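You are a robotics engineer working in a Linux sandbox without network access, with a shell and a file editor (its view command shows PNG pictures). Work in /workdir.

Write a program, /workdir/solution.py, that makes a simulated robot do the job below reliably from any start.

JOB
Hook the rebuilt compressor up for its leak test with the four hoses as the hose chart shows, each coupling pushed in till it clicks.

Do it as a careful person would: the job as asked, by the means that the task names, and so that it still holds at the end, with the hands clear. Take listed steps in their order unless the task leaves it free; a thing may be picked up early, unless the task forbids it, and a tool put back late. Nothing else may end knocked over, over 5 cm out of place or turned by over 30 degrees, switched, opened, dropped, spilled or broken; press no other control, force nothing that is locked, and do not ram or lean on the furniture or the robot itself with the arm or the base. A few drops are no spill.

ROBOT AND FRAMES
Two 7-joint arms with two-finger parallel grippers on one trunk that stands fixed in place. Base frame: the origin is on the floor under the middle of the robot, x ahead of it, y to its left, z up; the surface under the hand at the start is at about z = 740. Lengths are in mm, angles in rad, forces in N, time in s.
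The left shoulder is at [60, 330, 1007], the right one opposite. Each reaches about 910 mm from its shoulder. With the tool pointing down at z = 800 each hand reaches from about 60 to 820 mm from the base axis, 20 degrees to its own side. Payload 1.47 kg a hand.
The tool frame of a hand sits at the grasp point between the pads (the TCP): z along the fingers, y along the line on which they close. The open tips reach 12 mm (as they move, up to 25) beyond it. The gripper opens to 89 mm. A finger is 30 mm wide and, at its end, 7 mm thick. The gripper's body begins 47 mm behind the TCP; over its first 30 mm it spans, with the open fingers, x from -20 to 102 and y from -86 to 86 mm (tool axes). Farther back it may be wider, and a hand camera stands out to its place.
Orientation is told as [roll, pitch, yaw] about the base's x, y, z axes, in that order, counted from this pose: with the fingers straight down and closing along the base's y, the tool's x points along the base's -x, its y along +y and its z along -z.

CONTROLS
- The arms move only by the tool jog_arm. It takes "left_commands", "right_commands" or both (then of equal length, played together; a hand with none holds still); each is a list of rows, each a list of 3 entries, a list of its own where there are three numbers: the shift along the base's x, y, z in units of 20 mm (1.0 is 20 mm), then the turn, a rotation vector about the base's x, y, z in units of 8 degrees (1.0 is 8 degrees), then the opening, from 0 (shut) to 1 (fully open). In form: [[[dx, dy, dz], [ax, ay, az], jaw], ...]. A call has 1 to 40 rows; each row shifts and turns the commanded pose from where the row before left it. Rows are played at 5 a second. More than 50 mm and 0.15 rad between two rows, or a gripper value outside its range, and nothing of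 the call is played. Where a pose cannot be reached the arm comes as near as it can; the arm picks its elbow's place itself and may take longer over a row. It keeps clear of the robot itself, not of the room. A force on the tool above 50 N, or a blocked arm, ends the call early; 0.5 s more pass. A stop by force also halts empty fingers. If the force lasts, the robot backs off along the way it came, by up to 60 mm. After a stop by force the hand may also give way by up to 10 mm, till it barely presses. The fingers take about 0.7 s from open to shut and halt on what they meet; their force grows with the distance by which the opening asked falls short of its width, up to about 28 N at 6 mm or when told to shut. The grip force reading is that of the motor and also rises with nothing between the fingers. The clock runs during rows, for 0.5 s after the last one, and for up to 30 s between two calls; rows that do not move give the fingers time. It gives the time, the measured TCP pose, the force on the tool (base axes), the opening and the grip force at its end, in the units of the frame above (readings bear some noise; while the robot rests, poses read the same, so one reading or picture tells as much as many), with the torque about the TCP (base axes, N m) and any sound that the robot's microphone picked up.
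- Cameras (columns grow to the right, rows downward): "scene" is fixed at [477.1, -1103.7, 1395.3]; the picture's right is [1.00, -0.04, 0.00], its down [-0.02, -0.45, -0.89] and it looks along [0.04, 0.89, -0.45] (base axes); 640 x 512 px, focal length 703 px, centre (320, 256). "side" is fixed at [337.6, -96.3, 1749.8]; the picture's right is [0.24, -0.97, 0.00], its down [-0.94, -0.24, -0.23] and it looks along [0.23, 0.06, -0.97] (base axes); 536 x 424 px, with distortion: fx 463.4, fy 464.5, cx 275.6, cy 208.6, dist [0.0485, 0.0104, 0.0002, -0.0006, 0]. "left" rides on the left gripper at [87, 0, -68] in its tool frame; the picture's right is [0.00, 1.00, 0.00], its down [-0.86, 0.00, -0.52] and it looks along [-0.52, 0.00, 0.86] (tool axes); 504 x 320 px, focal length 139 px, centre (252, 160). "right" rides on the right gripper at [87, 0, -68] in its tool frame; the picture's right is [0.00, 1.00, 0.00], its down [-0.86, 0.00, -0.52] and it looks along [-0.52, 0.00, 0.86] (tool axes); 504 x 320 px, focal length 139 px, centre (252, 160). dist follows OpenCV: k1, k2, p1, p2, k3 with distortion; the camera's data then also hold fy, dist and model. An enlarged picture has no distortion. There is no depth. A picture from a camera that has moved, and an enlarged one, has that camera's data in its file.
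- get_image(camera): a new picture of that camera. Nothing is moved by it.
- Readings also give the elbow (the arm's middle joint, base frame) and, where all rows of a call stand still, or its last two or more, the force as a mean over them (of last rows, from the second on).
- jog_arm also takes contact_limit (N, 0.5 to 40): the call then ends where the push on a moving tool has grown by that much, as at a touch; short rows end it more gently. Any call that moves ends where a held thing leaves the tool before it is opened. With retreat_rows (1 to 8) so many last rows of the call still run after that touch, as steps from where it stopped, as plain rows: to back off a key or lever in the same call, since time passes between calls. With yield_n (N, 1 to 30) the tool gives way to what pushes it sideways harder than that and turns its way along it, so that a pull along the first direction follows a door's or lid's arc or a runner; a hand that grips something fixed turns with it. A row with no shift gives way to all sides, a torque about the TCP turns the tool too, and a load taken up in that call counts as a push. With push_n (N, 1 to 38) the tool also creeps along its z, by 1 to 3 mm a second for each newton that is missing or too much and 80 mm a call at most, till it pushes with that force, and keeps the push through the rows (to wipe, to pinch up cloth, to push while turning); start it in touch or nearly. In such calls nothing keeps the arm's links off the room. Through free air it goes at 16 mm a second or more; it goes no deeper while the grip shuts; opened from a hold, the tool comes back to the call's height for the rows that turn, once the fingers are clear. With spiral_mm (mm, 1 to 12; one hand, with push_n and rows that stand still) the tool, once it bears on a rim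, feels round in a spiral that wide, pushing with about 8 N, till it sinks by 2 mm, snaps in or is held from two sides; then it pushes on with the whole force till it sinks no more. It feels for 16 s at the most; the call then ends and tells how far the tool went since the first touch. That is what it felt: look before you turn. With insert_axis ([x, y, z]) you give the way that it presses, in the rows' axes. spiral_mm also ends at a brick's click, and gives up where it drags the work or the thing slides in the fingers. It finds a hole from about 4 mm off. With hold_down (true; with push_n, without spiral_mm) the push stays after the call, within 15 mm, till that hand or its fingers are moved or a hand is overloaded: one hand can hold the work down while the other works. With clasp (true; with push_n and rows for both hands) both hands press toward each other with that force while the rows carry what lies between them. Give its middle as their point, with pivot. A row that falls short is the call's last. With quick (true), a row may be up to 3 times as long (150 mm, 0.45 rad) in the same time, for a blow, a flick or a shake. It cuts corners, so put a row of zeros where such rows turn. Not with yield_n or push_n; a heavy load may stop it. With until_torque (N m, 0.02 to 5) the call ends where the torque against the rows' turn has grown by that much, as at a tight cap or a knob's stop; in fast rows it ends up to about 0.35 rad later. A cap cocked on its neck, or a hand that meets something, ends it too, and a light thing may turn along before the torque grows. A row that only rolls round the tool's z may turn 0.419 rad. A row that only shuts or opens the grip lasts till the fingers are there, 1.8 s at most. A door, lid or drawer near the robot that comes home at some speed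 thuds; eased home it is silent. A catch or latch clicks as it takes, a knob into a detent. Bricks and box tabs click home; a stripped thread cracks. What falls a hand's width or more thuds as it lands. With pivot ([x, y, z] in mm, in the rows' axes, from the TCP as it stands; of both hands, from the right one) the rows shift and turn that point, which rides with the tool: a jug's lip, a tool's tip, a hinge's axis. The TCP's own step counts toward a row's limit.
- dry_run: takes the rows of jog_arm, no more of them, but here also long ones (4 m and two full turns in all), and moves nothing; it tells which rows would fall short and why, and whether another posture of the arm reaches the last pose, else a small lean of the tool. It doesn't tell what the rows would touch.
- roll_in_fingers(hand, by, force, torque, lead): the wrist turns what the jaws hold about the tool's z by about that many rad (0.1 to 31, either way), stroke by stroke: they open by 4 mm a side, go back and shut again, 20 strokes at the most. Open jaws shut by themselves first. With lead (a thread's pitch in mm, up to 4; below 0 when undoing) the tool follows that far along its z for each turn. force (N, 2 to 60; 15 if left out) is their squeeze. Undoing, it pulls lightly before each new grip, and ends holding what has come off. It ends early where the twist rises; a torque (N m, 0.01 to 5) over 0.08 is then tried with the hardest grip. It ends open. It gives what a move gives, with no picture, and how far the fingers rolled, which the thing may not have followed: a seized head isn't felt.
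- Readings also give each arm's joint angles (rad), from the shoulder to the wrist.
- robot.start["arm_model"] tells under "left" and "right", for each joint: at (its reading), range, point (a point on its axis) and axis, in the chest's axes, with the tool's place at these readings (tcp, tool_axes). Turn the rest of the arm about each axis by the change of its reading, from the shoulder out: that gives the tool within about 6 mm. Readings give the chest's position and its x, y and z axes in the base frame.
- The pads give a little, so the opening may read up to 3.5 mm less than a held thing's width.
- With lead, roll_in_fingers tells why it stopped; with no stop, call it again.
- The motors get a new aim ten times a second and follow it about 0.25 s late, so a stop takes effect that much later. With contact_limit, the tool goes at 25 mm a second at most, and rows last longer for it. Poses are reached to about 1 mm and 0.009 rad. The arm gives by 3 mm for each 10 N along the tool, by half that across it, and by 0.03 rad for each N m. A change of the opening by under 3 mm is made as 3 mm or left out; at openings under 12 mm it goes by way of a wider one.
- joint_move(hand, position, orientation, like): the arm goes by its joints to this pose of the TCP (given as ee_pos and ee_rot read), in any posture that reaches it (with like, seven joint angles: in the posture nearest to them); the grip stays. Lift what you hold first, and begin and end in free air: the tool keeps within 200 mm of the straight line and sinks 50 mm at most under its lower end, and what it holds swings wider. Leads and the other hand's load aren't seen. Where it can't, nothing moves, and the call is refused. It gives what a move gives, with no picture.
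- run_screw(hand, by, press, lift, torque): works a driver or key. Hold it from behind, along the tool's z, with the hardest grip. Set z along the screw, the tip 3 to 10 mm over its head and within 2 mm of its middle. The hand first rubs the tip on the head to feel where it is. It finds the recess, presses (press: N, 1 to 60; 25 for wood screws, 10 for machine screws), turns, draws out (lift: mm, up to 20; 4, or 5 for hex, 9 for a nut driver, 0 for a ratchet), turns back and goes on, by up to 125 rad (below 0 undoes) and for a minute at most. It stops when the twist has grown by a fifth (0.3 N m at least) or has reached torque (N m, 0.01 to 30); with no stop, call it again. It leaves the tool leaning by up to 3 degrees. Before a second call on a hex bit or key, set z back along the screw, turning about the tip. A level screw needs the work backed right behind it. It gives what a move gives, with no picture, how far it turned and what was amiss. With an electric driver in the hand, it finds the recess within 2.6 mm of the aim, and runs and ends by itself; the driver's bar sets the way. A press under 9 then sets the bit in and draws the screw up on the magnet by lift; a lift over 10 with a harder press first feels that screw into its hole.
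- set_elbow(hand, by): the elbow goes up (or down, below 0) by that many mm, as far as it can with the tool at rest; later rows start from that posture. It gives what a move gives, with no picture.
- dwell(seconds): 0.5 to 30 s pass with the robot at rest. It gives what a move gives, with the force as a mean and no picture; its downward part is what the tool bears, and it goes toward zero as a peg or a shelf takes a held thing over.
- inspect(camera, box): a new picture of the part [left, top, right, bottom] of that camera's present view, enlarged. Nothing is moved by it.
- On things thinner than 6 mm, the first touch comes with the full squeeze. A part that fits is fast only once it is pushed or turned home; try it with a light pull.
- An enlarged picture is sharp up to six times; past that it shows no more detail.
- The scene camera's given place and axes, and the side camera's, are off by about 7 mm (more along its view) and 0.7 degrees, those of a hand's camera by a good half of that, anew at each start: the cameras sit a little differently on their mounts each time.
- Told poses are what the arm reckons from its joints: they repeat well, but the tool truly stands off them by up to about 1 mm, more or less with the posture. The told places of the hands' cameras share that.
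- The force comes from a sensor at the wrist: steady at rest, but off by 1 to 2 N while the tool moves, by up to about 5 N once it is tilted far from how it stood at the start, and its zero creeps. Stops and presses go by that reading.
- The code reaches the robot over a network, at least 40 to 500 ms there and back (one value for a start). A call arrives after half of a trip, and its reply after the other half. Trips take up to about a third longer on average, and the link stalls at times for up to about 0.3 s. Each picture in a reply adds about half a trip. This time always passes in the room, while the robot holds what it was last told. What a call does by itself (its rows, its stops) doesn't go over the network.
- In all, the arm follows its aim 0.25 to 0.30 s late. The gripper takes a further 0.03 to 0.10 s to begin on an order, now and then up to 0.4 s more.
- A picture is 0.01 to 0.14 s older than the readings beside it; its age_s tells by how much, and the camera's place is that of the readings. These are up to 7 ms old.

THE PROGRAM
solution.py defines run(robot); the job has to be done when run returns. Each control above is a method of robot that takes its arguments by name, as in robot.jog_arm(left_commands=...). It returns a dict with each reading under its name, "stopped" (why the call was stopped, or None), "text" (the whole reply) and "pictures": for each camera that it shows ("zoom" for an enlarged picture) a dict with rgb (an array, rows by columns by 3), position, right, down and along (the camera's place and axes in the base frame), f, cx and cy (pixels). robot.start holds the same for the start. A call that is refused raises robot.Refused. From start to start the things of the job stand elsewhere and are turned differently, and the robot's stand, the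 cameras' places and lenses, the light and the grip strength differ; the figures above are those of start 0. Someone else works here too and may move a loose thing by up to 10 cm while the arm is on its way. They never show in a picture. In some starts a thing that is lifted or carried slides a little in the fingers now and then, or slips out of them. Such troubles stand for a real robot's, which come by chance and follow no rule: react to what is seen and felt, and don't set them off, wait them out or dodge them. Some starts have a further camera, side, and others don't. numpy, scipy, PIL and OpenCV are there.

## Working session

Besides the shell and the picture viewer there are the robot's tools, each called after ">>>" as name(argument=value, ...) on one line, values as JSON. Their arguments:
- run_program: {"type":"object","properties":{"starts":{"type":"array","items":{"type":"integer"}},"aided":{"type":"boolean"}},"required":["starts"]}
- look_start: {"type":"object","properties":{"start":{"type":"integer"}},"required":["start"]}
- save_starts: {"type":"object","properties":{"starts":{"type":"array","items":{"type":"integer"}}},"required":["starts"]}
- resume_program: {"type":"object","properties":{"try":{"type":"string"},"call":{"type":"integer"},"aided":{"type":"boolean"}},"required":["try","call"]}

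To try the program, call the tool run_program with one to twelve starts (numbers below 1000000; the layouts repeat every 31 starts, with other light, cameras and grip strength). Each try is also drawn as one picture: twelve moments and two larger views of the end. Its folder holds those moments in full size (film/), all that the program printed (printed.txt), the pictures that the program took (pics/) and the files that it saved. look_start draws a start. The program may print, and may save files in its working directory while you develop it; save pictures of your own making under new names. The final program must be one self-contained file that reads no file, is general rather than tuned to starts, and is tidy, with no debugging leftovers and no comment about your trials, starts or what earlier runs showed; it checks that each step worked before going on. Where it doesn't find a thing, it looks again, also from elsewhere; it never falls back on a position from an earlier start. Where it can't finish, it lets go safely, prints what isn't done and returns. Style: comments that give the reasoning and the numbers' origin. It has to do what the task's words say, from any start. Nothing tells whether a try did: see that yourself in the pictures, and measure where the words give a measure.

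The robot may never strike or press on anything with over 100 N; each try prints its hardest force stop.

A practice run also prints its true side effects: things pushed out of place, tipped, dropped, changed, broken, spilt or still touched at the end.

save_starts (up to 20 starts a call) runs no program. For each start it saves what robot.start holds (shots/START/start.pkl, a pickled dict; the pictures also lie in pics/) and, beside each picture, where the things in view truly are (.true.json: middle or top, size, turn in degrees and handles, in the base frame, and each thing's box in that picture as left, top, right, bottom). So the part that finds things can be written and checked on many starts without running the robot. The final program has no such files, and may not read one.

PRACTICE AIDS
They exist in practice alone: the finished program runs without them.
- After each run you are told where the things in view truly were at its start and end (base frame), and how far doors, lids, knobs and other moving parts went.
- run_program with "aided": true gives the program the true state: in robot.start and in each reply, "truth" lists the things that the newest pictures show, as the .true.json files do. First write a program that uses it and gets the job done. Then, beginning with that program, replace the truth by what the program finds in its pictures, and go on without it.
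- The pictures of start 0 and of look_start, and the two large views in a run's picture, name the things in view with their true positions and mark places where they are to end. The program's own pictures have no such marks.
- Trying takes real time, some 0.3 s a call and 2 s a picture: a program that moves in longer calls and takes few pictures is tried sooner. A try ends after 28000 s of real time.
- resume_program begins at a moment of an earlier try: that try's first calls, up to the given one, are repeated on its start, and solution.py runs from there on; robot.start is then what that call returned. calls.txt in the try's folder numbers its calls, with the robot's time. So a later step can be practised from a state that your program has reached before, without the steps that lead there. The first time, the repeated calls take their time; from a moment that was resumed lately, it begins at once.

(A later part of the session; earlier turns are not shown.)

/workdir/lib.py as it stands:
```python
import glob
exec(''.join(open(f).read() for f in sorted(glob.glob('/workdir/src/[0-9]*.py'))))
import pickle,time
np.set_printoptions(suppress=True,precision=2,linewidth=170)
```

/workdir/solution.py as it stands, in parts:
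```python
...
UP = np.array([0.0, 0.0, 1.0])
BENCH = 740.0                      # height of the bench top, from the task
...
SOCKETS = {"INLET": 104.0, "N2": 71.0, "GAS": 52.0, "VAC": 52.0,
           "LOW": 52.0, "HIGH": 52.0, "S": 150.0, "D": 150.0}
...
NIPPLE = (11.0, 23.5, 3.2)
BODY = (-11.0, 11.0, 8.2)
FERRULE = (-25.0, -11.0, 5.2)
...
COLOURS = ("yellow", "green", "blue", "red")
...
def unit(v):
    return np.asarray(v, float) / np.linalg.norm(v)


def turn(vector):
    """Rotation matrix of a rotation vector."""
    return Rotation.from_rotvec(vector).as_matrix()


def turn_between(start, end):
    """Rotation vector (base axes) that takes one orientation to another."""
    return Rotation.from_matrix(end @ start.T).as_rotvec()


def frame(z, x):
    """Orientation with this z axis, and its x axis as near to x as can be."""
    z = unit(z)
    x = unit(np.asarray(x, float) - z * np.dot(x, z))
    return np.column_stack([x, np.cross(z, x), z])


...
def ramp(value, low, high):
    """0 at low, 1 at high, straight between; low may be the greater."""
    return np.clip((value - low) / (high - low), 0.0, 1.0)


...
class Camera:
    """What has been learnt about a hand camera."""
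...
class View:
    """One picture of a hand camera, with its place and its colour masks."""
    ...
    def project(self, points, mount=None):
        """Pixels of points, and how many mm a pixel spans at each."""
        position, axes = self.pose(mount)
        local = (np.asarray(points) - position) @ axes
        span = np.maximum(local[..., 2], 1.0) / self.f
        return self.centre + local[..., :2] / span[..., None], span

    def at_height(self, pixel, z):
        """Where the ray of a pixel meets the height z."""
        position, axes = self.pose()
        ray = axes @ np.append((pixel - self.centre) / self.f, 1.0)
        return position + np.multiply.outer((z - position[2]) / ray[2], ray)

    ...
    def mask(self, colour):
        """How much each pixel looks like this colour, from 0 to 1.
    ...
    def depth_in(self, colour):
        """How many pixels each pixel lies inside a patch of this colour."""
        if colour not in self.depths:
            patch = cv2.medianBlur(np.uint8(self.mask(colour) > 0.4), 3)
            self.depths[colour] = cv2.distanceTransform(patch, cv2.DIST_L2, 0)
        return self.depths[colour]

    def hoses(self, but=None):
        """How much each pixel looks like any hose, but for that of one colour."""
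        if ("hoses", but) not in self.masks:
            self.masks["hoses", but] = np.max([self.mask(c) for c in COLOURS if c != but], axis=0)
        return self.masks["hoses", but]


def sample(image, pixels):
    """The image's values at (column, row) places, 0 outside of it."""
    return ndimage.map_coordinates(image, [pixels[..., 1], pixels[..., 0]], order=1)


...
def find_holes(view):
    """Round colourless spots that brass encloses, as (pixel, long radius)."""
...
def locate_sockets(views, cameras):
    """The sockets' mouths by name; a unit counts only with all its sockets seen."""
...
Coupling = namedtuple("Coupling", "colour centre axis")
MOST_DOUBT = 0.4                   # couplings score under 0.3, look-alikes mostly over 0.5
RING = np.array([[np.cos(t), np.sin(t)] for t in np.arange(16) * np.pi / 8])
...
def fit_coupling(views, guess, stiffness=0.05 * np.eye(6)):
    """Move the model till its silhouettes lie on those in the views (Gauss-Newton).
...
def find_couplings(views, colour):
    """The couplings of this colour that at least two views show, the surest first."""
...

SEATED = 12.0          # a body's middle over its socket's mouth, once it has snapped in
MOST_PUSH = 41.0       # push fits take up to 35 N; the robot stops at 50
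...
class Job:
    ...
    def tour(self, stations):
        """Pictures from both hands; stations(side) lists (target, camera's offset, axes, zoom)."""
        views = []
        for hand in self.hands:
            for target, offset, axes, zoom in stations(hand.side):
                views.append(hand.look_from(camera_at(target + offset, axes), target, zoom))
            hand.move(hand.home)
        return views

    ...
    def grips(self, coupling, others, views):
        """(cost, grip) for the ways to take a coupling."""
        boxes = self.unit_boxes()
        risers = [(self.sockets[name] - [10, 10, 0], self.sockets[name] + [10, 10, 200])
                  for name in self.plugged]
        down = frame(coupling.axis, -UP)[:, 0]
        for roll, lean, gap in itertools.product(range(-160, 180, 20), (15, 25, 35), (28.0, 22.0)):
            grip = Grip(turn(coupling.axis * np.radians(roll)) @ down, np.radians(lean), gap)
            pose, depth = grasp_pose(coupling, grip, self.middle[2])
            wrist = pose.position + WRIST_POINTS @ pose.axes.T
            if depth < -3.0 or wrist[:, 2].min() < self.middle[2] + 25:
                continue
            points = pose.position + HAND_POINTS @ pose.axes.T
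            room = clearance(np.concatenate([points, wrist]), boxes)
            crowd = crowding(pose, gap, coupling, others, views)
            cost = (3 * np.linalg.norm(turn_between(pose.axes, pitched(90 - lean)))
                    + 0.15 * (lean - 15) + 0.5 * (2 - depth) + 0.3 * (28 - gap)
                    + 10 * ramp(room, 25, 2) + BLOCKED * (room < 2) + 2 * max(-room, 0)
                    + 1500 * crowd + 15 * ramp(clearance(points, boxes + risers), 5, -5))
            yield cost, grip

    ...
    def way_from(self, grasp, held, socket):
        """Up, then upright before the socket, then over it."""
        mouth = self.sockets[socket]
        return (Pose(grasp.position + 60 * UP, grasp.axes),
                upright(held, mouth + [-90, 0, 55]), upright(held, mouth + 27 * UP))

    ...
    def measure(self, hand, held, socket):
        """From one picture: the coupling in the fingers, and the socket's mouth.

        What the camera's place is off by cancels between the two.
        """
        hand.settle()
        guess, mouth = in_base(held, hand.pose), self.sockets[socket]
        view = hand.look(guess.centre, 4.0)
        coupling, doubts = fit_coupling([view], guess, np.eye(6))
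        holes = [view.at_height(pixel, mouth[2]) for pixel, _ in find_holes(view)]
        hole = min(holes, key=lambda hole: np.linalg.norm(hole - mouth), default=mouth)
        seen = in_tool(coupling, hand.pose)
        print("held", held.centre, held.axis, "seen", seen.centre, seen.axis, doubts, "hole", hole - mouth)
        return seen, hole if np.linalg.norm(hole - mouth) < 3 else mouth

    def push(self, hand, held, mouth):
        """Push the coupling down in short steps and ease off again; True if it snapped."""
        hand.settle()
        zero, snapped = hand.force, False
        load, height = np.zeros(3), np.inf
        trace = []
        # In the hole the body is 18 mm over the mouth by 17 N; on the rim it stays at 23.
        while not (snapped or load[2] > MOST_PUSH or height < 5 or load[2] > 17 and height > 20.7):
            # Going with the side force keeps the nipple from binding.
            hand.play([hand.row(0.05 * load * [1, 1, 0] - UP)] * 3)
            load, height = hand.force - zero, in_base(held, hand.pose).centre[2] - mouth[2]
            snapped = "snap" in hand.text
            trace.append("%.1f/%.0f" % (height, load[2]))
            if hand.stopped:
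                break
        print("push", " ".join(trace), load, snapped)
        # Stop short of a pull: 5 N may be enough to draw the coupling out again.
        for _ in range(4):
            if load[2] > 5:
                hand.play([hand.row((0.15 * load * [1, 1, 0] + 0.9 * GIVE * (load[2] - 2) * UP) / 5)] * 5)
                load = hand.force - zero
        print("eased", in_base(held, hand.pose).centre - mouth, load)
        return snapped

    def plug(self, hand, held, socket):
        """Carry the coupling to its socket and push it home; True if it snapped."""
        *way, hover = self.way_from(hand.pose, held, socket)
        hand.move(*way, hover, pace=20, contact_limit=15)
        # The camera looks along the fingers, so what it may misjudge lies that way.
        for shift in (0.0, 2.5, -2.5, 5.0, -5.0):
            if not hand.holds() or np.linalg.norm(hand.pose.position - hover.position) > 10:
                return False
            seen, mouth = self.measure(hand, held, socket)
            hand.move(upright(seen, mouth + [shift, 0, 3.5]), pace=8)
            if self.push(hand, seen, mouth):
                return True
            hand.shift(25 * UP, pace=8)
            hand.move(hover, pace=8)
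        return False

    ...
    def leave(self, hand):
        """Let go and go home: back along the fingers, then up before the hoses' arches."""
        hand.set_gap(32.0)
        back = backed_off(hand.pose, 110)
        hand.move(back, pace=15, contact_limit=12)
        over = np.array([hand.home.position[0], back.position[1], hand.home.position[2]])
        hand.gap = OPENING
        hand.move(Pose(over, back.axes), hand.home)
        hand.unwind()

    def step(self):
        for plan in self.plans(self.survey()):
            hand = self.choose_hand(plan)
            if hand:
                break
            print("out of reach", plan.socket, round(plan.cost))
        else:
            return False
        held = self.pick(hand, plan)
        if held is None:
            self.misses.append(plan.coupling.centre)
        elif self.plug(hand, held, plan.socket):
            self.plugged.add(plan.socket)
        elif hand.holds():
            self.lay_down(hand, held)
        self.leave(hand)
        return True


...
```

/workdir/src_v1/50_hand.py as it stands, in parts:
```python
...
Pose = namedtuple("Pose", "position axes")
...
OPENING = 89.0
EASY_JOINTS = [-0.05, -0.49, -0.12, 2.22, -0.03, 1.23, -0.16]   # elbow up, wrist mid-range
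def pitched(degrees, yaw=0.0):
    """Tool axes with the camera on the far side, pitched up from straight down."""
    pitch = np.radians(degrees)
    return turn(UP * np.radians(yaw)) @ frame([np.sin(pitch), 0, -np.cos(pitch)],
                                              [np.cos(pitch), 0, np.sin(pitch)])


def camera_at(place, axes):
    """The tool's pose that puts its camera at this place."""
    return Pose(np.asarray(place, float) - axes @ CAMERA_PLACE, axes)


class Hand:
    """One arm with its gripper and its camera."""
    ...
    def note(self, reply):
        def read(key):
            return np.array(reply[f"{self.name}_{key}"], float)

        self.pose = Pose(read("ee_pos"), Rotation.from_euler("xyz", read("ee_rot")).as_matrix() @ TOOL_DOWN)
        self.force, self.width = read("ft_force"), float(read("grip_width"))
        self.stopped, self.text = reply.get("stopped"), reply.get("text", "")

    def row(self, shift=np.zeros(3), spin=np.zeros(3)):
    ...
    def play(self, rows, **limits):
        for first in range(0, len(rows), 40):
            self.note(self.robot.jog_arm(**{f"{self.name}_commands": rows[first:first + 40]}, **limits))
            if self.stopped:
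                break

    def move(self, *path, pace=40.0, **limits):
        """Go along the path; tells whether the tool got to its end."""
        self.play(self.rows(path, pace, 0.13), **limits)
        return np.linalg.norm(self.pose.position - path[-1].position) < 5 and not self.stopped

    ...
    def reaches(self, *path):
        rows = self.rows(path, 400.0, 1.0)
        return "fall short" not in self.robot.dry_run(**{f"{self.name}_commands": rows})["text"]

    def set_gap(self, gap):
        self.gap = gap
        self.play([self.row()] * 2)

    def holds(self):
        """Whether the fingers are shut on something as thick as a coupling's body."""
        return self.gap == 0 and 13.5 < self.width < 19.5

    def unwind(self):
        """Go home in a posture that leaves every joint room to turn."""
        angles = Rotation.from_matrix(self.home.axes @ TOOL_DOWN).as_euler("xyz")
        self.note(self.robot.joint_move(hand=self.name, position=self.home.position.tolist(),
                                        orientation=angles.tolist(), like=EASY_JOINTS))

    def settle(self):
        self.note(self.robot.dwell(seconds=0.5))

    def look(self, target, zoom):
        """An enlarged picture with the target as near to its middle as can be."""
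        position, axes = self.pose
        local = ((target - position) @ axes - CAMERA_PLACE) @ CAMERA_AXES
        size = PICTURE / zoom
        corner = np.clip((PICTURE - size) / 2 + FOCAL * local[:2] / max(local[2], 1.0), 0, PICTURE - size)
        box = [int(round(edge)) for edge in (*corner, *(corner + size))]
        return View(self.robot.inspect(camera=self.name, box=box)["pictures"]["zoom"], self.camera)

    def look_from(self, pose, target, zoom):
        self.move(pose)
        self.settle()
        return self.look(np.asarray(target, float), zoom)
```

```bash
cd /workdir && cat > src/35_chart.py <<'E'

# ---------------------------------------------------------------- the chart

def read_chart(view, place):
    """The two sockets that each colour joins, or {} if the picture does not tell.

    The chart, at about this place, draws a hose as an arch between two dots.
    The eight dots stand in a level row, in the order of the sockets.
    """
    span = view.project(place)[1]
    dots = []
    for colour in COLOURS:
        # A dot's radius is 8.5 mm, half an arch's width 3.5 mm.
        cores, count = ndimage.label(view.depth_in(colour) * span > 5.8)
        dots += [(column, row, colour)
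                 for row, column in ndimage.center_of_mass(cores > 0, cores, range(1, count + 1))]
    for _, level, _ in dots:
        colours = [colour for _, row, colour in sorted(dots) if abs(row - level) * span < 20]
        if sorted(colours) == sorted(2 * COLOURS):
            return {colour: [name for name, seen in zip(SOCKETS, colours) if seen == colour]
                    for colour in COLOURS}
    return {}
E
cat > t_chart.py <<'E'
from lib import *
for run in ('014_start0','014_start1','014_start7','014_start29'):
    L=pickle.load(open('runs/%s/log.pkl'%run,'rb'))
    cams={'left':Camera(),'right':Camera()}
    V=[View(p,cams[k['camera']]) for n,name,k,r in L if n<47 for p in r.get('pictures',{}).values()]
    for i,v in enumerate(V):
        t=time.time(); c=read_chart(v,np.array([850,0,846.]))
        if c or i in(6,13): print(run,i,c,'%.2f'%(time.time()-t))
E
python3 t_chart.py
python3 - <<'E'
import re
p='/workdir/src/50_hand.py'; s=open(p).read()
s=s.replace('''        self.force, self.width = read("ft_force"), float(read("grip_width"))
''','''        self.force, self.width = read("ft_force"), float(read("grip_width"))
        self.joints, self.elbow = read("joint angles"), read("elbow")
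''')
s=s.replace('''        self.note(self.robot.joint_move(hand=self.name, position=self.home.position.tolist(),
                                        orientation=angles.tolist(), like=EASY_JOINTS))
''','''        try:
            self.note(self.robot.joint_move(hand=self.name, position=self.home.position.tolist(),
                                            orientation=angles.tolist(), like=EASY_JOINTS))
        except self.robot.Refused:
            self.move(self.home)

    def swing_wrist_aside(self):
        """Keep the wrist from hanging under a level tool.

        With the sixth joint bent backward the wrist juts out on the side away
        from the elbow, so an elbow at shoulder height puts it beside the tool.
        """
        if self.joints[5] < 0 and self.elbow[2] > 985:
            self.note(self.robot.set_elbow(hand=self.name, by=975 - self.elbow[2]))
''')
s=s.replace('''        self.move(pose)
        self.settle()
        return self.look(np.asarray(target, float), zoom)''','''        self.move(pose, **limits)
        self.settle()
        return self.look(target, zoom)''').replace("def look_from(self, pose, target, zoom):","def look_from(self, pose, target, zoom, **limits):")
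open(p,'w').write(s.rstrip('\n')+'\n')
E
cat > src/55_grasps.py <<'E'


# ---------------------------------------------------------------- grips and rakes

Grip = namedtuple("Grip", "pose approach lean gap")   # lean: of the tool toward the hose
Rake = namedtuple("Rake", "pose pull")                # shut fingers set down, then drawn by pull

FINGER_TIP = 24.5                                     # of nearly shut fingers, beyond the TCP
FINGER_CORNER = np.array([-15.0, 0.0, FINGER_TIP])    # on the nipple's side
FINGER_THICK = 7.0


def box_points(x, y, z):
    """Points at most 12 mm apart that fill a box."""
    lines = [np.linspace(low, high, int((high - low) / 12) + 2) for low, high in (x, y, z)]
    return np.stack(np.meshgrid(*lines), -1).reshape(-1, 3)


# The hand in tool axes, measured in pictures of it: the fingers' links, the
# body, the box at its back and the camera.
HAND_POINTS = np.concatenate([
    box_points((-8, 8), (-63, 63), (-70, -38)), box_points((-30, 30), (-50, 50), (-190, -50)),
    box_points((-53, -36), (-15, 15), (-122, -88)), box_points((36, 108), (-16, 16), (-125, -68))])
# The wrist's housing juts out 146 mm from the tool's axis, on a side that the arm picks.
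WRIST_POINTS = np.column_stack([146 * RING, np.full(len(RING), -267.0)])

# What stands on the bench, as boxes (socket, x range, y range, height) from
# that socket's foot, measured in pictures: pump, nitrogen tap, panel, compressor.
UNITS = (("INLET", (-28, 190), (-46, 46), 10), ("INLET", (-27, 62), (-36, 36), 91),
         ("INLET", (62, 190), (-45, 45), 115), ("INLET", (-13, 13), (-13, 13), 104),
         ("N2", (-22, 22), (-22, 22), 6), ("N2", (-16, 85), (-16, 16), 71),
         ("GAS", (-30, 85), (-176, 26), 38), ("GAS", (-13, 13), (-163, 13), 52),
         ("GAS", (45, 85), (-176, 26), 95), ("S", (-20, 170), (-100, 52), 10),
         ("S", (-22, 170), (-84, 36), 135), ("S", (-13, 13), (-61, 13), 150))


def hand_points(pose, gap):
    """Points that fill the hand at this pose and opening, and a ring for the wrist."""
    half = gap / 2 + FINGER_THICK
    fingers = [box_points((-15, 15), (-half, half), (12, FINGER_TIP)),
               box_points((-15, 15), (-half - 4, half + 4), (-30, 10))]
    return pose.position + np.concatenate([*fingers, HAND_POINTS, WRIST_POINTS]) @ pose.axes.T


def lowest_of_wrist(pose):
    return (pose.position + WRIST_POINTS @ pose.axes.T)[:, 2].min()


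def clearance(points, boxes):
    """How far the points keep from the boxes, at the least; below 0 inside of one."""
    return min((np.maximum(low - points, points - high).max(axis=1).min() for low, high in boxes),
               default=np.inf)


def make_grip(coupling, approach, lean, gap, bench):
    """The grip of a coupling from this side, and how far past its axis the fingers reach.

    The camera is on the hose's side and the tool leans that way: once the
    coupling stands upright, the camera is on top and the wrist well over the
    bench.  The fingers stop 2 mm short of the body's end, to clear the socket.
    """
    axis = coupling.axis
    approach = frame(axis, approach)[:, 0]
    axes = frame(approach * np.cos(lean) + axis * np.sin(lean), -axis)
    position = coupling.centre + (BODY[1] - 2) * axis - axes @ FINGER_CORNER
    lowest = (position + FINGER_TIP * axes[:, 2])[2] - np.abs(axes[2, :2]) @ [15.0, gap / 2 + FINGER_THICK]
    depth = min(2.0, (lowest - bench - 0.5) / max(-approach[2], 0.05))
    return Grip(Pose(position + depth * approach, axes), approach, lean, gap), depth


def backed_off(pose, by):
    return Pose(pose.position - by * pose.axes[:, 2], pose.axes)


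def shifted(pose, by):
    return Pose(pose.position + by, pose.axes)


def in_tool(coupling, pose):
    return coupling._replace(centre=(coupling.centre - pose.position) @ pose.axes,
                             axis=coupling.axis @ pose.axes)


def in_base(held, pose):
    return held._replace(centre=pose.position + pose.axes @ held.centre, axis=pose.axes @ held.axis)


def upright(held, tip):
    """The tool's pose that stands a held coupling on its nipple at this place.

    The tool points away from the robot, and 11 degrees down at the least for the wrist's sake.
    """
    lean = max(np.arctan2(held.axis[2], -held.axis[0]), np.radians(11))
    axes = pitched(90 - np.degrees(lean))
    return Pose(tip - axes @ (held.centre + NIPPLE[1] * held.axis), axes)


def crowding(grip, coupling, others, views, bench):
    """The share of the fingertips' room that other hoses and couplings take up."""
    side = np.arange(9.0, grip.gap / 2 + FINGER_THICK + 2.1, 2.0)
    grid = np.meshgrid(np.linspace(-16, 16, 9), np.concatenate([side, -side]), [24.0, 17.0, 10.0])
    points = grip.pose.position + np.stack(grid, -1).reshape(-1, 3) @ grip.pose.axes.T
    # A hose can only be where every view that shows the place has one; and
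    # higher than two lying hoses it would give way.
    taken, shown = points[:, 2] < bench + 16, np.zeros(len(points), bool)
    for view in views:
        pixels = view.project(points)[0]
        shows = view.shows(pixels)
        taken &= (sample(view.hoses(but=coupling.colour), pixels) > 0.5) | ~shows
        shown |= shows
    taken &= shown
    for other in others:           # their ferrules and nipples have no colour
        along = np.clip((points - other.centre) @ other.axis, FERRULE[0], NIPPLE[1])
        taken |= np.linalg.norm(points - other.centre - np.outer(along, other.axis), axis=1) < 5.5
    return taken.mean()


def lies_under(views, colour, other):
    """Whether the other hose cuts this one into pieces in any view."""
    for view in views:
        pieces, _ = ndimage.label(view.mask(colour) > 0.3, np.ones((3, 3)))
        touched = np.unique(pieces[ndimage.binary_dilation(view.mask(other) > 0.5, iterations=3)])
        boxes = ndimage.find_objects(pieces)
        span = (view.told_position[2] - BENCH) / view.f
        lengths = [span * max(s.stop - s.start for s in boxes[label - 1]) for label in touched if label]
        if sum(length > 35 for length in lengths) > 1:       # longer than a coupling's body
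            return True
    return False


def shows_hose(views, colour, line):
    """Whether a hose of this colour crosses the line of points in every view that shows it."""
    lines = [(view, view.project(line)[0]) for view in views]
    return all(sample(view.mask(colour), pixels).max() > 0.5
               for view, pixels in lines if view.shows(pixels).all())
E
cat > src/60_job.py <<'E'


# ---------------------------------------------------------------- the job

SEATED = 12.0          # a body's middle over its socket's mouth, once it has snapped in
MOST_PUSH = 41.0       # push fits take up to 35 N; the robot stops at 50
GIVE = 0.65            # mm that the level hand yields to 1 N from below
TOUCH = 15.0           # ends a move near things; a dragged hose and the sensor's drift stay under it
MOST_STEPS = 24        # eight ends, with room for rakes, slips and things that were moved

# Looks for couplings as (target, camera's offset from it, tool's pitch, zoom),
# from the panel's foot and for the left hand; the right hand mirrors them.
# Looks overlap, so that two of them show each place.
OVER_BENCH = (((-135, 150, 0), (-150, 0, 340), 33, 2.0), ((-135, 360, 0), (-60, 0, 360), 25, 2.0))
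FROM_FRONT = (((-20, 80, 70), (-230, 0, 190), 50, 2.0), ((-20, 260, 90), (-230, 0, 190), 50, 2.0))
FROM_HIGH = (((30, 80, 40), (-110, 0, 440), 28, 2.6), ((30, 260, 40), (-110, 0, 440), 28, 2.6),
             ((-90, 480, 0), (-90, 0, 400), 25, 2.0), ((-250, 200, 0), (-20, 0, 380), 20, 2.0))

Plan = namedtuple("Plan", "cost coupling means socket")     # means: a Grip or a Rake


class Job:
    """What is known of the bench, and the steps that get the hoses plugged in."""

    def __init__(self, robot):
        self.hands = [Hand(robot, "left"), Hand(robot, "right")]
        self.middle = np.array([700.0, 0.0, BENCH])    # the panel's foot; where to look first
        self.sockets, self.chart = {}, {}
        self.plugged = set()
        self.tried = []                                # poses of all grips and rakes so far

    # ------------------------------------------------------------ looking

    def tour(self, stations):
        """Pictures from both hands; stations(side) lists (target, camera's offset, axes, zoom)."""
        views = []
        for hand in self.hands:
            for target, offset, axes, zoom in stations(hand.side):
                views.append(hand.look_from(camera_at(target + offset, axes), target, zoom))
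            hand.move(hand.home)
        return views

    def find_sockets(self):
        """Look at the units from many sides, and from further aside if a socket is missing."""
        def stations(side):
            outer = self.middle + ([0, 270 + aside, 90] if side > 0 else [0, -280 + aside, 150])
            panel = self.middle + [0, 20 + aside, 52]
            return [(outer, [-30, 40 * side, 270], pitched(25), 2.2),
                    (outer, [-170, 0, 230], pitched(45), 2.2),
                    (outer, [-60, -90 * side, 250], pitched(25), 2.2),
                    (panel, [-30, 0, 270], pitched(25), 2.2),
                    (panel, [-60, -60 * side, 250], pitched(10, -70 * side), 2.2),
                    (panel, [-180, 30 * side, 230], pitched(50), 2.2)]

        views = []
        for aside in (0, 90, -90):
            views += self.tour(stations)
            self.sockets = locate_sockets(views, [hand.camera for hand in self.hands])
            print({k: v.round(1).tolist() for k, v in self.sockets.items()})  # dev
            if len(self.sockets) == len(SOCKETS):
                self.middle = (self.sockets["VAC"] + self.sockets["LOW"]) / 2
                self.middle[2] = np.mean([mouth[2] - SOCKETS[name] for name, mouth in self.sockets.items()])
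                return True
        return False

    def find_chart(self):
        """Read the chart, which stands behind the panel; from elsewhere if a dot is hidden."""
        dots = self.middle + [175, 0, 105]
        for offset, hand in itertools.product(([-350, 30, 170], [-300, 110, 250], [-400, -60, 220]), self.hands):
            pose = camera_at(dots + np.multiply(offset, [1, hand.side, 1]), pitched(52))
            self.chart = read_chart(hand.look_from(pose, dots, 2.2), dots)
            hand.move(hand.home)
            print(self.chart)  # dev
            if self.chart:
                return True
        return False

    def survey(self, looks):
        return self.tour(lambda side: [(self.middle + np.multiply(target, [1, side, 1]), offset, pitched(pitch), zoom)
                                       for target, offset, pitch, zoom in looks])

    def is_loose(self, coupling):
        """False for a coupling that has been plugged in, and for brass taken for yellow."""
        return not any(np.linalg.norm((coupling.centre - mouth)[:2]) < 14
                       and coupling.centre[2] < mouth[2] + 2 * SEATED * (name in self.plugged)
                       for name, mouth in self.sockets.items())

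    def check_plugs(self):
        """Strike off any socket in which the chart's colour is not seen to sit."""
        unsure = [(colour, name) for colour, names in self.chart.items() for name in names
                  if name in self.plugged]
        for looks in (FROM_FRONT, FROM_HIGH[:2]):
            if unsure:
                views = self.survey(looks)
                unsure = [(colour, name) for colour, name in unsure
                          if not self.is_seated(views, colour, name)]
        self.plugged -= {name for _, name in unsure}

    def is_seated(self, views, colour, socket):
        guess = Coupling(colour, self.sockets[socket] + SEATED * UP, -UP)
        views = [view for view in views if view.shows(view.project(guess.centre)[0], 25)]
        if not views:
            return False
        coupling, doubts = fit_coupling(views, guess, np.diag([3.0, 3, 0.05, 3, 3, 3]))
        print("seated?", socket, coupling.centre - guess.centre, doubts)  # dev
        # One that is in the hole but has not snapped stands 5 to 6 mm higher.
        return doubts.min() < MOST_DOUBT and abs(coupling.centre[2] - guess.centre[2]) < 3.5

    # ------------------------------------------------------------ planning

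    def obstacles(self, hoses=False):
        """Boxes round the units and the seated couplings, or round the hoses that rise from those."""
        boxes = [(self.sockets[name] - [9, 9, 0], self.sockets[name] + [9, 9, 200 if hoses else 40])
                 for name in self.plugged]
        return boxes if hoses else boxes + [
            (np.append(self.sockets[name][:2] + [x[0], y[0]], 0.0),
             np.append(self.sockets[name][:2] + [x[1], y[1]], self.middle[2] + height))
            for name, x, y, height in UNITS]

    def grips(self, coupling, others, views):
        """(cost, grip) for the ways to take a coupling.

        A plain grip costs about 7.  One that may graze a unit costs some 30
        more, one with a finger over another hose some 100 more.
        """
        bench, hard, soft = self.middle[2], self.obstacles(), self.obstacles(hoses=True)
        down = frame(coupling.axis, -UP)[:, 0]
        for roll, lean, gap in itertools.product(range(-160, 181, 20), (15, 25, 35), (28.0, 22.0)):
            approach = turn(coupling.axis * np.radians(roll)) @ down
            grip, depth = make_grip(coupling, approach, np.radians(lean), gap, bench)
            if depth < -3.0 or lowest_of_wrist(grip.pose) < bench + 5:
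                continue
            points = hand_points(grip.pose, gap)
            room = min(clearance(points - back * grip.pose.axes[:, 2], hard) for back in (0, 45))
            if room > -5:          # the boxes are a little larger than what they hold
                yield (3 * np.linalg.norm(turn_between(grip.pose.axes, pitched(90 - lean)))
                       + 0.15 * (lean - 15) + 0.5 * (2 - depth) + 0.3 * (28 - gap)
                       + 10 * ramp(room, 25, 3) + 30 * ramp(room, 3, -5)
                       + 10 * ramp(clearance(points, soft), 5, -5)
                       + 2000 * crowding(grip, coupling, others, views, bench)), grip

    def rakes(self, coupling, views):
        """(cost, rake) for the ways to draw a coupling away from the units, by itself or by its hose."""
        bench, hard = self.middle[2], self.obstacles()
        if clearance(coupling.centre[None], hard) > 90:      # further than the hand is wide
            return
        level = frame(UP, coupling.axis)[:, 0]
        for way, along, behind, tilt, facing in itertools.product(
                (1, -1), (0, 45, 90, 140, 200), (16, 24, 36), (0, 20, 35), (1, -1)):
            pull = way * np.cross(UP, level)
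            spot = coupling.centre - along * coupling.axis
            if pull[0] > 0.3 or not shows_hose(views, coupling.colour,
                                               spot + np.outer(np.arange(6 - behind, 40), pull)):
                continue
            # The fingers slant away from the pull, which keeps the hand off the units.
            axes = frame(-UP - np.tan(np.radians(tilt)) * pull, facing * level)
            tip = spot - behind * pull
            tip[2] = max(bench + 1.5 + FINGER_THICK * np.sin(np.radians(tilt)), spot[2] - 8 - 0.1 * along)
            rake = Rake(Pose(tip - FINGER_TIP * axes[:, 2], axes), 110 * pull)
            points = hand_points(rake.pose, 0.0)
            room = min(clearance(points + by, hard) for by in (0, 40 * UP, rake.pull / 2, rake.pull))
            if room > 2:
                yield 40 + 0.05 * along + 0.3 * (36 - behind) + 0.1 * tilt + 10 * ramp(room, 12, 2), rake

    def repeat_cost(self, pose):
        """A way that has been tried here has failed, or the coupling would be gone."""
        return sum(15 + 40 * (np.linalg.norm(turn_between(pose.axes, old.axes)) < 0.2)
                   for old in self.tried if np.linalg.norm(pose.position - old.position) < 25)

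    def plans(self, views):
        """What could be done next, the cheapest first."""
        free = {colour: [name for name in names if name not in self.plugged]
                for colour, names in self.chart.items()}
        loose = [coupling for colour in COLOURS if free[colour]
                 for coupling in find_couplings(views, colour) if self.is_loose(coupling)]
        print("loose", [(c.colour, c.centre.round().tolist(), c.axis.round(1).tolist()) for c in loose])  # dev
        plans = []
        for colour, names in free.items():
            ends = [coupling for coupling in loose if coupling.colour == colour][:len(names)]
            for coupling in ends:
                # The hose runs off to one side: its left end goes to the left socket.
                left = (coupling.centre[1] > np.mean([end.centre[1] for end in ends])
                        if len(ends) == 2 else coupling.axis[1] > 0)
                socket, cost = names[0 if left else -1], 0.0
                if len(names) == 2:
                    # Finish a hose before the next.  Begin at its lower socket,
                    # which leaves the free end resting on the bench.
                    cost += 50 + 0.2 * (SOCKETS[socket] - min(SOCKETS[name] for name in names))
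                    # A hose that is pulled from under another, or over it, drags it to
                    # the units: so take the topmost first, and those nearest to the units.
                    cost += 30 * sum(lies_under(views, colour, other) for other in COLOURS
                                     if other != colour and len(free[other]) == 2)
                    cost += 0.06 * (self.middle[0] - np.mean([end.centre[0] - 150 * end.axis[0] for end in ends]))
                others = [other for other in loose if other is not coupling]
                for ways in (self.grips(coupling, others, views), self.rakes(coupling, views)):
                    options = [Plan(cost + extra + self.repeat_cost(means.pose), coupling, means, socket)
                               for extra, means in ways]
                    plans += sorted(options, key=lambda plan: plan.cost)[:8]
                    print("  ", colour, socket, round(cost), sorted(round(o.cost) for o in options)[:3])  # dev
        return sorted(plans, key=lambda plan: plan.cost)

    def over(self, pose):
        """Above the pose and before the hoses' arches, where the hand can move fast."""
        return Pose(np.array([min(pose.position[0], self.middle[0] - 180), pose.position[1], 1050.0]), pose.axes)

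    def way_to(self, hand, grip):
        """Down to a view of the coupling from aside, then to one from straight before the fingers."""
        far, sideways = backed_off(grip.pose, 110), 90 * grip.pose.axes[:, 1]

        def merit(by):             # room first; then toward the robot, up and outward
            room = clearance(hand_points(shifted(far, by), grip.gap), self.obstacles())
            return min(room, 15), by @ [-1.0, 0.3 * hand.side, 1.0]

        aside = shifted(far, max((sideways, -sideways), key=merit))
        return self.over(aside), aside, backed_off(grip.pose, 45)

    def way_from(self, grasp, held, socket):
        """Up, then upright before the socket, then over it."""
        mouth = self.sockets[socket]
        return shifted(grasp, 60 * UP), upright(held, mouth + [-90, 0, 55]), upright(held, mouth + 27 * UP)

    def way_of_rake(self, rake):
        above = shifted(rake.pose, 40 * UP)
        before = shifted(above, rake.pull / 2)
        return self.over(before), before, above, rake.pose, shifted(rake.pose, rake.pull)

    def choose(self, plans):
        """The cheapest plan that a hand can follow all the way, with that hand; the nearer if both can."""
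        for plan in plans:
            pose, mouth = plan.means.pose, self.sockets[plan.socket]
            for hand in sorted(self.hands, key=lambda hand: -hand.side * (pose.position[1] + mouth[1])):
                if isinstance(plan.means, Rake):
                    way = self.way_of_rake(plan.means)
                else:
                    held = in_tool(plan.coupling, pose)
                    way = (*self.way_to(hand, plan.means), pose, *self.way_from(pose, held, plan.socket),
                           upright(held, mouth - 25 * UP))
                if hand.reaches(*way):
                    return plan, hand
            print("out of reach", plan.socket, round(plan.cost))  # dev
        return None, None

    # ------------------------------------------------------------ handling

    def rake(self, hand, rake):
        over, before, above, down, _ = self.way_of_rake(rake)
        hand.gap = 0.0
        if hand.move(over) and hand.move(before, above, contact_limit=TOUCH):
            hand.move(down, pace=5, contact_limit=5)
            print("rake", hand.name, rake, hand.pose.position - down.position)  # dev
            hand.shift(rake.pull + UP, pace=10, contact_limit=10)

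    def pick(self, hand, coupling, grip):
        """Look at the coupling from near and take it; returns it in tool axes, or None."""
        over, aside, near = self.way_to(hand, grip)
        hand.gap = grip.gap
        hand.move(over)
        views = [hand.look_from(pose, coupling.centre, 4.0, contact_limit=TOUCH) for pose in (aside, near)]
        seen, doubts = fit_coupling(views, coupling)
        print("pick", hand.name, grip[1:], seen.centre - coupling.centre, seen.axis, doubts)  # dev
        if doubts.max() > 1.5 * MOST_DOUBT or np.linalg.norm(seen.centre - coupling.centre) > 10:
            return None            # it has been moved since the survey, or is hidden
        grip, depth = make_grip(seen, grip.approach, grip.lean, grip.gap, self.middle[2])
        hand.move(backed_off(grip.pose, 25), grip.pose, pace=5, contact_limit=10)
        # Fingers that stay 4 mm short of the axis would squeeze the body out.
        if np.linalg.norm(hand.pose.position - grip.pose.position) < 4 + max(depth, 0):
            hand.set_gap(0.0)
        print("width", hand.width, hand.force, hand.pose.position - grip.pose.position)  # dev
        if not hand.holds():
            return None
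        held = in_tool(seen, hand.pose)
        # The fingers centre what they hold.
        return held._replace(centre=held.centre * [1, 0, 1], axis=unit(held.axis * [1, 0, 1]))

    def measure(self, hand, held, socket):
        """From one picture: the coupling in the fingers, and the socket's mouth.

        What the camera's place is off by cancels between the two.
        """
        hand.settle()
        guess, mouth = in_base(held, hand.pose), self.sockets[socket]
        view = hand.look(guess.centre, 4.0)
        coupling, doubts = fit_coupling([view], guess, np.eye(6))
        holes = [view.at_height(pixel, mouth[2]) for pixel, _ in find_holes(view)]
        hole = min(holes, key=lambda hole: np.linalg.norm(hole - mouth), default=mouth)
        seen = in_tool(coupling, hand.pose)
        print("held", held.centre, held.axis, "seen", seen.centre, seen.axis, doubts, "hole", hole - mouth)  # dev
        return seen, hole if np.linalg.norm(hole - mouth) < 3 else mouth

    def push(self, hand, held, mouth):
        """Push the coupling down in short steps and ease off again; True if it snapped."""
        hand.settle()
        zero, snapped = hand.force, False
        load, height = np.zeros(3), np.inf
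        trace = []  # dev
        # In the hole the body is 18 mm over the mouth by 17 N; on the rim it stays at 23.
        while not (snapped or load[2] > MOST_PUSH or height < 5 or load[2] > 17 and height > 20.7):
            # Going with the side force keeps the nipple from binding.
            hand.play([hand.row(0.05 * load * [1, 1, 0] - UP)] * 3)
            load, height = hand.force - zero, in_base(held, hand.pose).centre[2] - mouth[2]
            snapped = "snap" in hand.text
            trace.append("%.1f/%.0f" % (height, load[2]))  # dev
            if hand.stopped:
                break
        print("push", " ".join(trace), load, snapped, hand.joints, hand.elbow)  # dev
        # Stop short of a pull: 5 N may be enough to draw the coupling out again.
        for _ in range(4):
            if load[2] > 5:
                hand.play([hand.row((0.15 * load * [1, 1, 0] + 0.85 * GIVE * (load[2] - 2) * UP) / 5)] * 5)
                load = hand.force - zero
        print("eased", in_base(held, hand.pose).centre - mouth, load)  # dev
        return snapped

    def plug(self, hand, held, socket):
        """Carry the coupling to its socket and push it home; True if it snapped.

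        One that will not go in is put back where it was taken.
        """
        grasp = hand.pose
        lifted, before, hover = self.way_from(grasp, held, socket)
        if hand.move(lifted, before, hover, pace=20, contact_limit=TOUCH):
            if lowest_of_wrist(upright(held, self.sockets[socket] - SEATED * UP)) < self.middle[2] + 30:
                hand.swing_wrist_aside()
            # The camera looks along the fingers, so what it may misjudge lies that way.
            for shift in (0.0, 0.0, 2.5, -2.5, 5.0, -5.0):
                if not hand.holds():
                    return False
                held, mouth = self.measure(hand, held, socket)
                hand.move(upright(held, mouth + [shift, 0, 3.5]), pace=8, contact_limit=TOUCH)
                if self.push(hand, held, mouth):
                    return True
                hand.move(shifted(hand.pose, 20 * UP), hover, pace=8)
            hand.move(before, pace=20, contact_limit=TOUCH)
        if hand.holds():
            hand.move(lifted, shifted(grasp, 3 * UP), pace=20, contact_limit=10)
        return False

    def leave(self, hand):
        """Let go and go home: back along the fingers, then up before the hoses' arches."""
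        if not hand.gap and hand.width > 5:
            hand.set_gap(32.0)
        for _ in range(3):
            back = backed_off(hand.pose, 110)
            if hand.move(back, self.over(back), pace=20, contact_limit=TOUCH) or not hand.stopped:
                break
        hand.gap = OPENING
        hand.move(hand.home)
        hand.unwind()

    def step(self):
        """Look, and plug one end in or rake one clear; False if nothing can be done."""
        views = []
        for looks in (OVER_BENCH, FROM_FRONT, FROM_HIGH):
            views += self.survey(looks)
            plan, hand = self.choose(self.plans(views))
            if plan:
                break
        else:
            return False
        print("PLAN", hand.name, plan.coupling.colour, plan.socket, type(plan.means).__name__, round(plan.cost))  # dev
        self.tried.append(plan.means.pose)
        if isinstance(plan.means, Rake):
            self.rake(hand, plan.means)
        else:
            held = self.pick(hand, plan.coupling, plan.means)
            if held and self.plug(hand, held, plan.socket):
                self.plugged.add(plan.socket)
        self.leave(hand)
        return True

    def plug_all(self):
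        for _ in range(MOST_STEPS):
            print("=====")  # dev
            if not self.step():
                break
            if len(self.plugged) == len(SOCKETS):
                self.check_plugs()
                if len(self.plugged) == len(SOCKETS):
                    break


def run(robot):
    job = Job(robot)
    for hand in job.hands:
        hand.unwind()
    if not job.find_sockets():
        print("Nothing done: sockets not found:", ", ".join(name for name in SOCKETS if name not in job.sockets))
    elif not job.find_chart():
        print("Nothing done: the hose chart could not be read.")
    else:
        job.plug_all()
        missing = [f"{colour} hose at {name}" for colour, names in job.chart.items()
                   for name in names if name not in job.plugged]
        print("Not done: " + ", ".join(missing) if missing else "All eight couplings have clicked in.")
E
cat > build.sh <<'E'
#!/bin/bash
# build.sh [dev [extra.py]]  -> solution.py
cd /workdir
if [ "$1" = dev ]; then cat src/[0-9]*.py devtail.py $2 > solution.py; else cat src/[0-9]*.py | grep -v '  # dev$' > solution.py; fi
python3 -m py_compile solution.py && wc -l solution.py
E
cat > devtail.py <<'E'


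# ======== development only ========
import pickle, traceback, time
np.set_printoptions(suppress=True, precision=2, linewidth=200)
LOG = []
class Spy:
    def __init__(s, r): s._r = r; s.start = r.start; s.Refused = r.Refused; s.n = 0
    def __getattr__(s, name):
        def call(**k):
            t0 = time.time()
            try: r = getattr(s._r, name)(**k)
            except s.Refused as e:
                print('   REFUSED', name, e); raise
            s.n += 1
            keep = {a: b for a, b in r.items() if a != 'truth'}
            keep['real'] = time.time() - t0
            LOG.append((s.n, name, k, keep))
            t = r.get('text', '')
            odd = [l[:110] for l in t.split('\n') if any(w in l for w in ('leant', 'heard', 'stopped in', 'fell short', 'falls short', 'left the', 'slid'))]
            if odd and name != 'dry_run' and odd != ['heard: snap']: print('   !!', name, odd)
            return r
        return call
_run = run
_print = print
SPY = None
TRACE = []
def print(*a, **k):
    line = ' '.join(['[%d]' % (SPY.n if SPY else 0)] + [str(x) for x in a])
    TRACE.append(line)
    if any(w in line for w in ('Not done', 'Nothing done', 'All eight')): _print(line, 'steps', sum('PLAN' in l for l in TRACE), 'odd', sum('!!' in l for l in TRACE))
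def run(robot):
    global SPY
    SPY = Spy(robot)
    try: _run(SPY)
    except Exception: traceback.print_exc()
    finally:
        pickle.dump(LOG, open('log.pkl', 'wb')); open('trace.txt', 'w').write('\n'.join(TRACE) + '\n')
E
./build.sh dev; df -h /workdir | tail -1; du -sh runs/014_start7
```

```text
014_start0 6 {} 0.02
014_start0 13 {} 0.02
014_start1 6 {} 0.02
014_start1 13 {} 0.02
014_start7 6 {} 0.02
014_start7 13 {} 0.02
014_start29 6 {} 0.02
014_start29 13 {} 0.02
1119 solution.py
/dev/vda        252G  2.3G   79G   3% /
82M	runs/014_start7
```

```bash
cd /workdir && cat > t_chart2.py <<'E'
from lib import *
for run in ('014_start0','014_start7','014_start29'):
    L=pickle.load(open('runs/%s/log.pkl'%run,'rb'))
    cams={'left':Camera(),'right':Camera()}
    V=[View(p,cams[k['camera']]) for n,name,k,r in L if n<47 for p in r.get('pictures',{}).values()]
    for view in (V[6],V[13]):
        span=view.project(np.array([850,0,846.]))[1]; print(run,span)
        for colour in COLOURS:
            d=view.depth_in(colour)*span
            cores, count = ndimage.label(d > 4.5)
            print('  ',colour,[(round(c),round(r),round(float(m),1)) for (r,c),m in zip(ndimage.center_of_mass(cores > 0, cores, range(1, count + 1)),ndimage.maximum(d,cores,range(1,count+1)))])
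E
python3 t_chart2.py
```

```text
014_start0 1.0975098557692309
   yellow [(120, 63, 5.9), (264, 64, 6.4)]
   green [(179, 63, 6.4), (231, 64, 6.4)]
   blue [(298, 64, 6.2), (382, 64, 5.9), (444, 187, 13.2), (466, 235, 6.6), (11, 296, 7.8), (274, 316, 4.5), (280, 318, 6.9)]
   red [(331, 64, 5.9), (419, 64, 5.9)]
014_start0 1.0903532051282052
   yellow [(127, 46, 4.6), (128, 49, 5.5), (277, 50, 5.9)]
   green [(189, 49, 5.5), (242, 50, 5.5)]
   blue [(311, 51, 5.9), (398, 51, 5.9), (467, 180, 12.2), (490, 229, 5.9), (17, 289, 7.9), (305, 316, 4.6), (311, 318, 6.9)]
   red [(346, 51, 5.9), (436, 52, 5.9)]
014_start7 1.0887468349358975
   yellow [(181, 29, 5.9), (40, 33, 5.4)]
   green [(149, 30, 5.6), (98, 31, 5.9), (324, 289, 8.7)]
   blue [(294, 26, 5.9), (213, 28, 5.9), (360, 152, 12.4), (382, 198, 5.9), (386, 201, 4.9), (461, 206, 9.2), (387, 202, 4.6), (419, 211, 6.5), (305, 230, 7.7)]
   red [(329, 25, 5.9), (246, 28, 5.4)]
014_start7 1.0940638221153847
   yellow [(191, 35, 6.4), (49, 39, 5.5), (41, 188, 5.5), (38, 189, 4.5), (44, 189, 4.5)]
   green [(158, 36, 5.9), (108, 37, 5.9), (333, 292, 8.8)]
   blue [(303, 31, 5.9), (223, 34, 5.9), (378, 155, 13.2), (397, 202, 6.9), (477, 208, 8.5), (464, 207, 4.5), (434, 214, 5.9), (318, 234, 8.0)]
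   red [(339, 30, 5.9), (255, 33, 6.4)]
014_start29 1.0935058092948717
   yellow [(312, 58, 5.5), (165, 59, 5.6)]
   green [(278, 58, 5.5), (226, 58, 5.5), (503, 287, 5.5), (500, 288, 4.5), (497, 290, 4.5), (495, 291, 4.5), (492, 293, 4.5), (489, 295, 4.5), (487, 296, 4.5), (484, 298, 4.5), (481, 300, 4.5), (480, 301, 4.5), (478, 302, 4.5), (477, 303, 4.5), (474, 305, 4.5), (473, 306, 4.5), (470, 308, 4.5), (469, 309, 4.6), (468, 310, 4.5), (466, 311, 4.5), (465, 312, 4.6), (464, 313, 4.5), (462, 314, 4.5), (461, 315, 4.6), (458, 318, 5.5)]
   blue [(431, 58, 5.5), (346, 58, 5.5), (429, 61, 4.5), (480, 181, 14.3), (96, 316, 11.4), (286, 318, 7.7)]
   red [(380, 58, 5.5), (468, 59, 4.9)]
014_start29 1.0950905048076924
   yellow [(159, 50, 5.9), (309, 51, 6.4), (155, 220, 5.6), (153, 222, 4.5)]
   green [(221, 51, 6.4), (275, 51, 6.6), (502, 275, 5.5), (498, 277, 4.5), (497, 278, 4.6), (496, 279, 4.5), (494, 280, 4.6), (493, 281, 4.5), (491, 282, 4.5), (490, 283, 4.5), (488, 284, 4.5), (487, 285, 4.5), (485, 286, 4.5), (484, 287, 4.5), (482, 288, 4.5), (481, 289, 4.5), (479, 290, 4.5), (478, 291, 4.5), (476, 292, 4.5), (475, 293, 4.5), (473, 294, 4.5), (472, 295, 4.6), (471, 296, 4.5), (469, 297, 4.5), (468, 298, 4.5), (466, 299, 4.5), (465, 300, 4.6), (464, 301, 4.5), (462, 302, 4.5), (461, 303, 4.6), (460, 304, 4.6), (459, 305, 4.5), (457, 306, 4.5), (456, 307, 4.6), (455, 308, 4.6), (454, 309, 4.6), (453, 310, 4.5), (450, 312, 4.5), (449, 313, 4.6), (448, 314, 4.6), (447, 315, 4.6), (446, 316, 4.6), (444, 318, 5.5)]
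   blue [(344, 52, 6.4), (430, 52, 5.9), (487, 177, 14.9), (499, 196, 4.5), (88, 314, 12.2), (283, 315, 4.5), (290, 318, 7.7)]
   red [(379, 52, 6.4), (469, 53, 5.5)]
```

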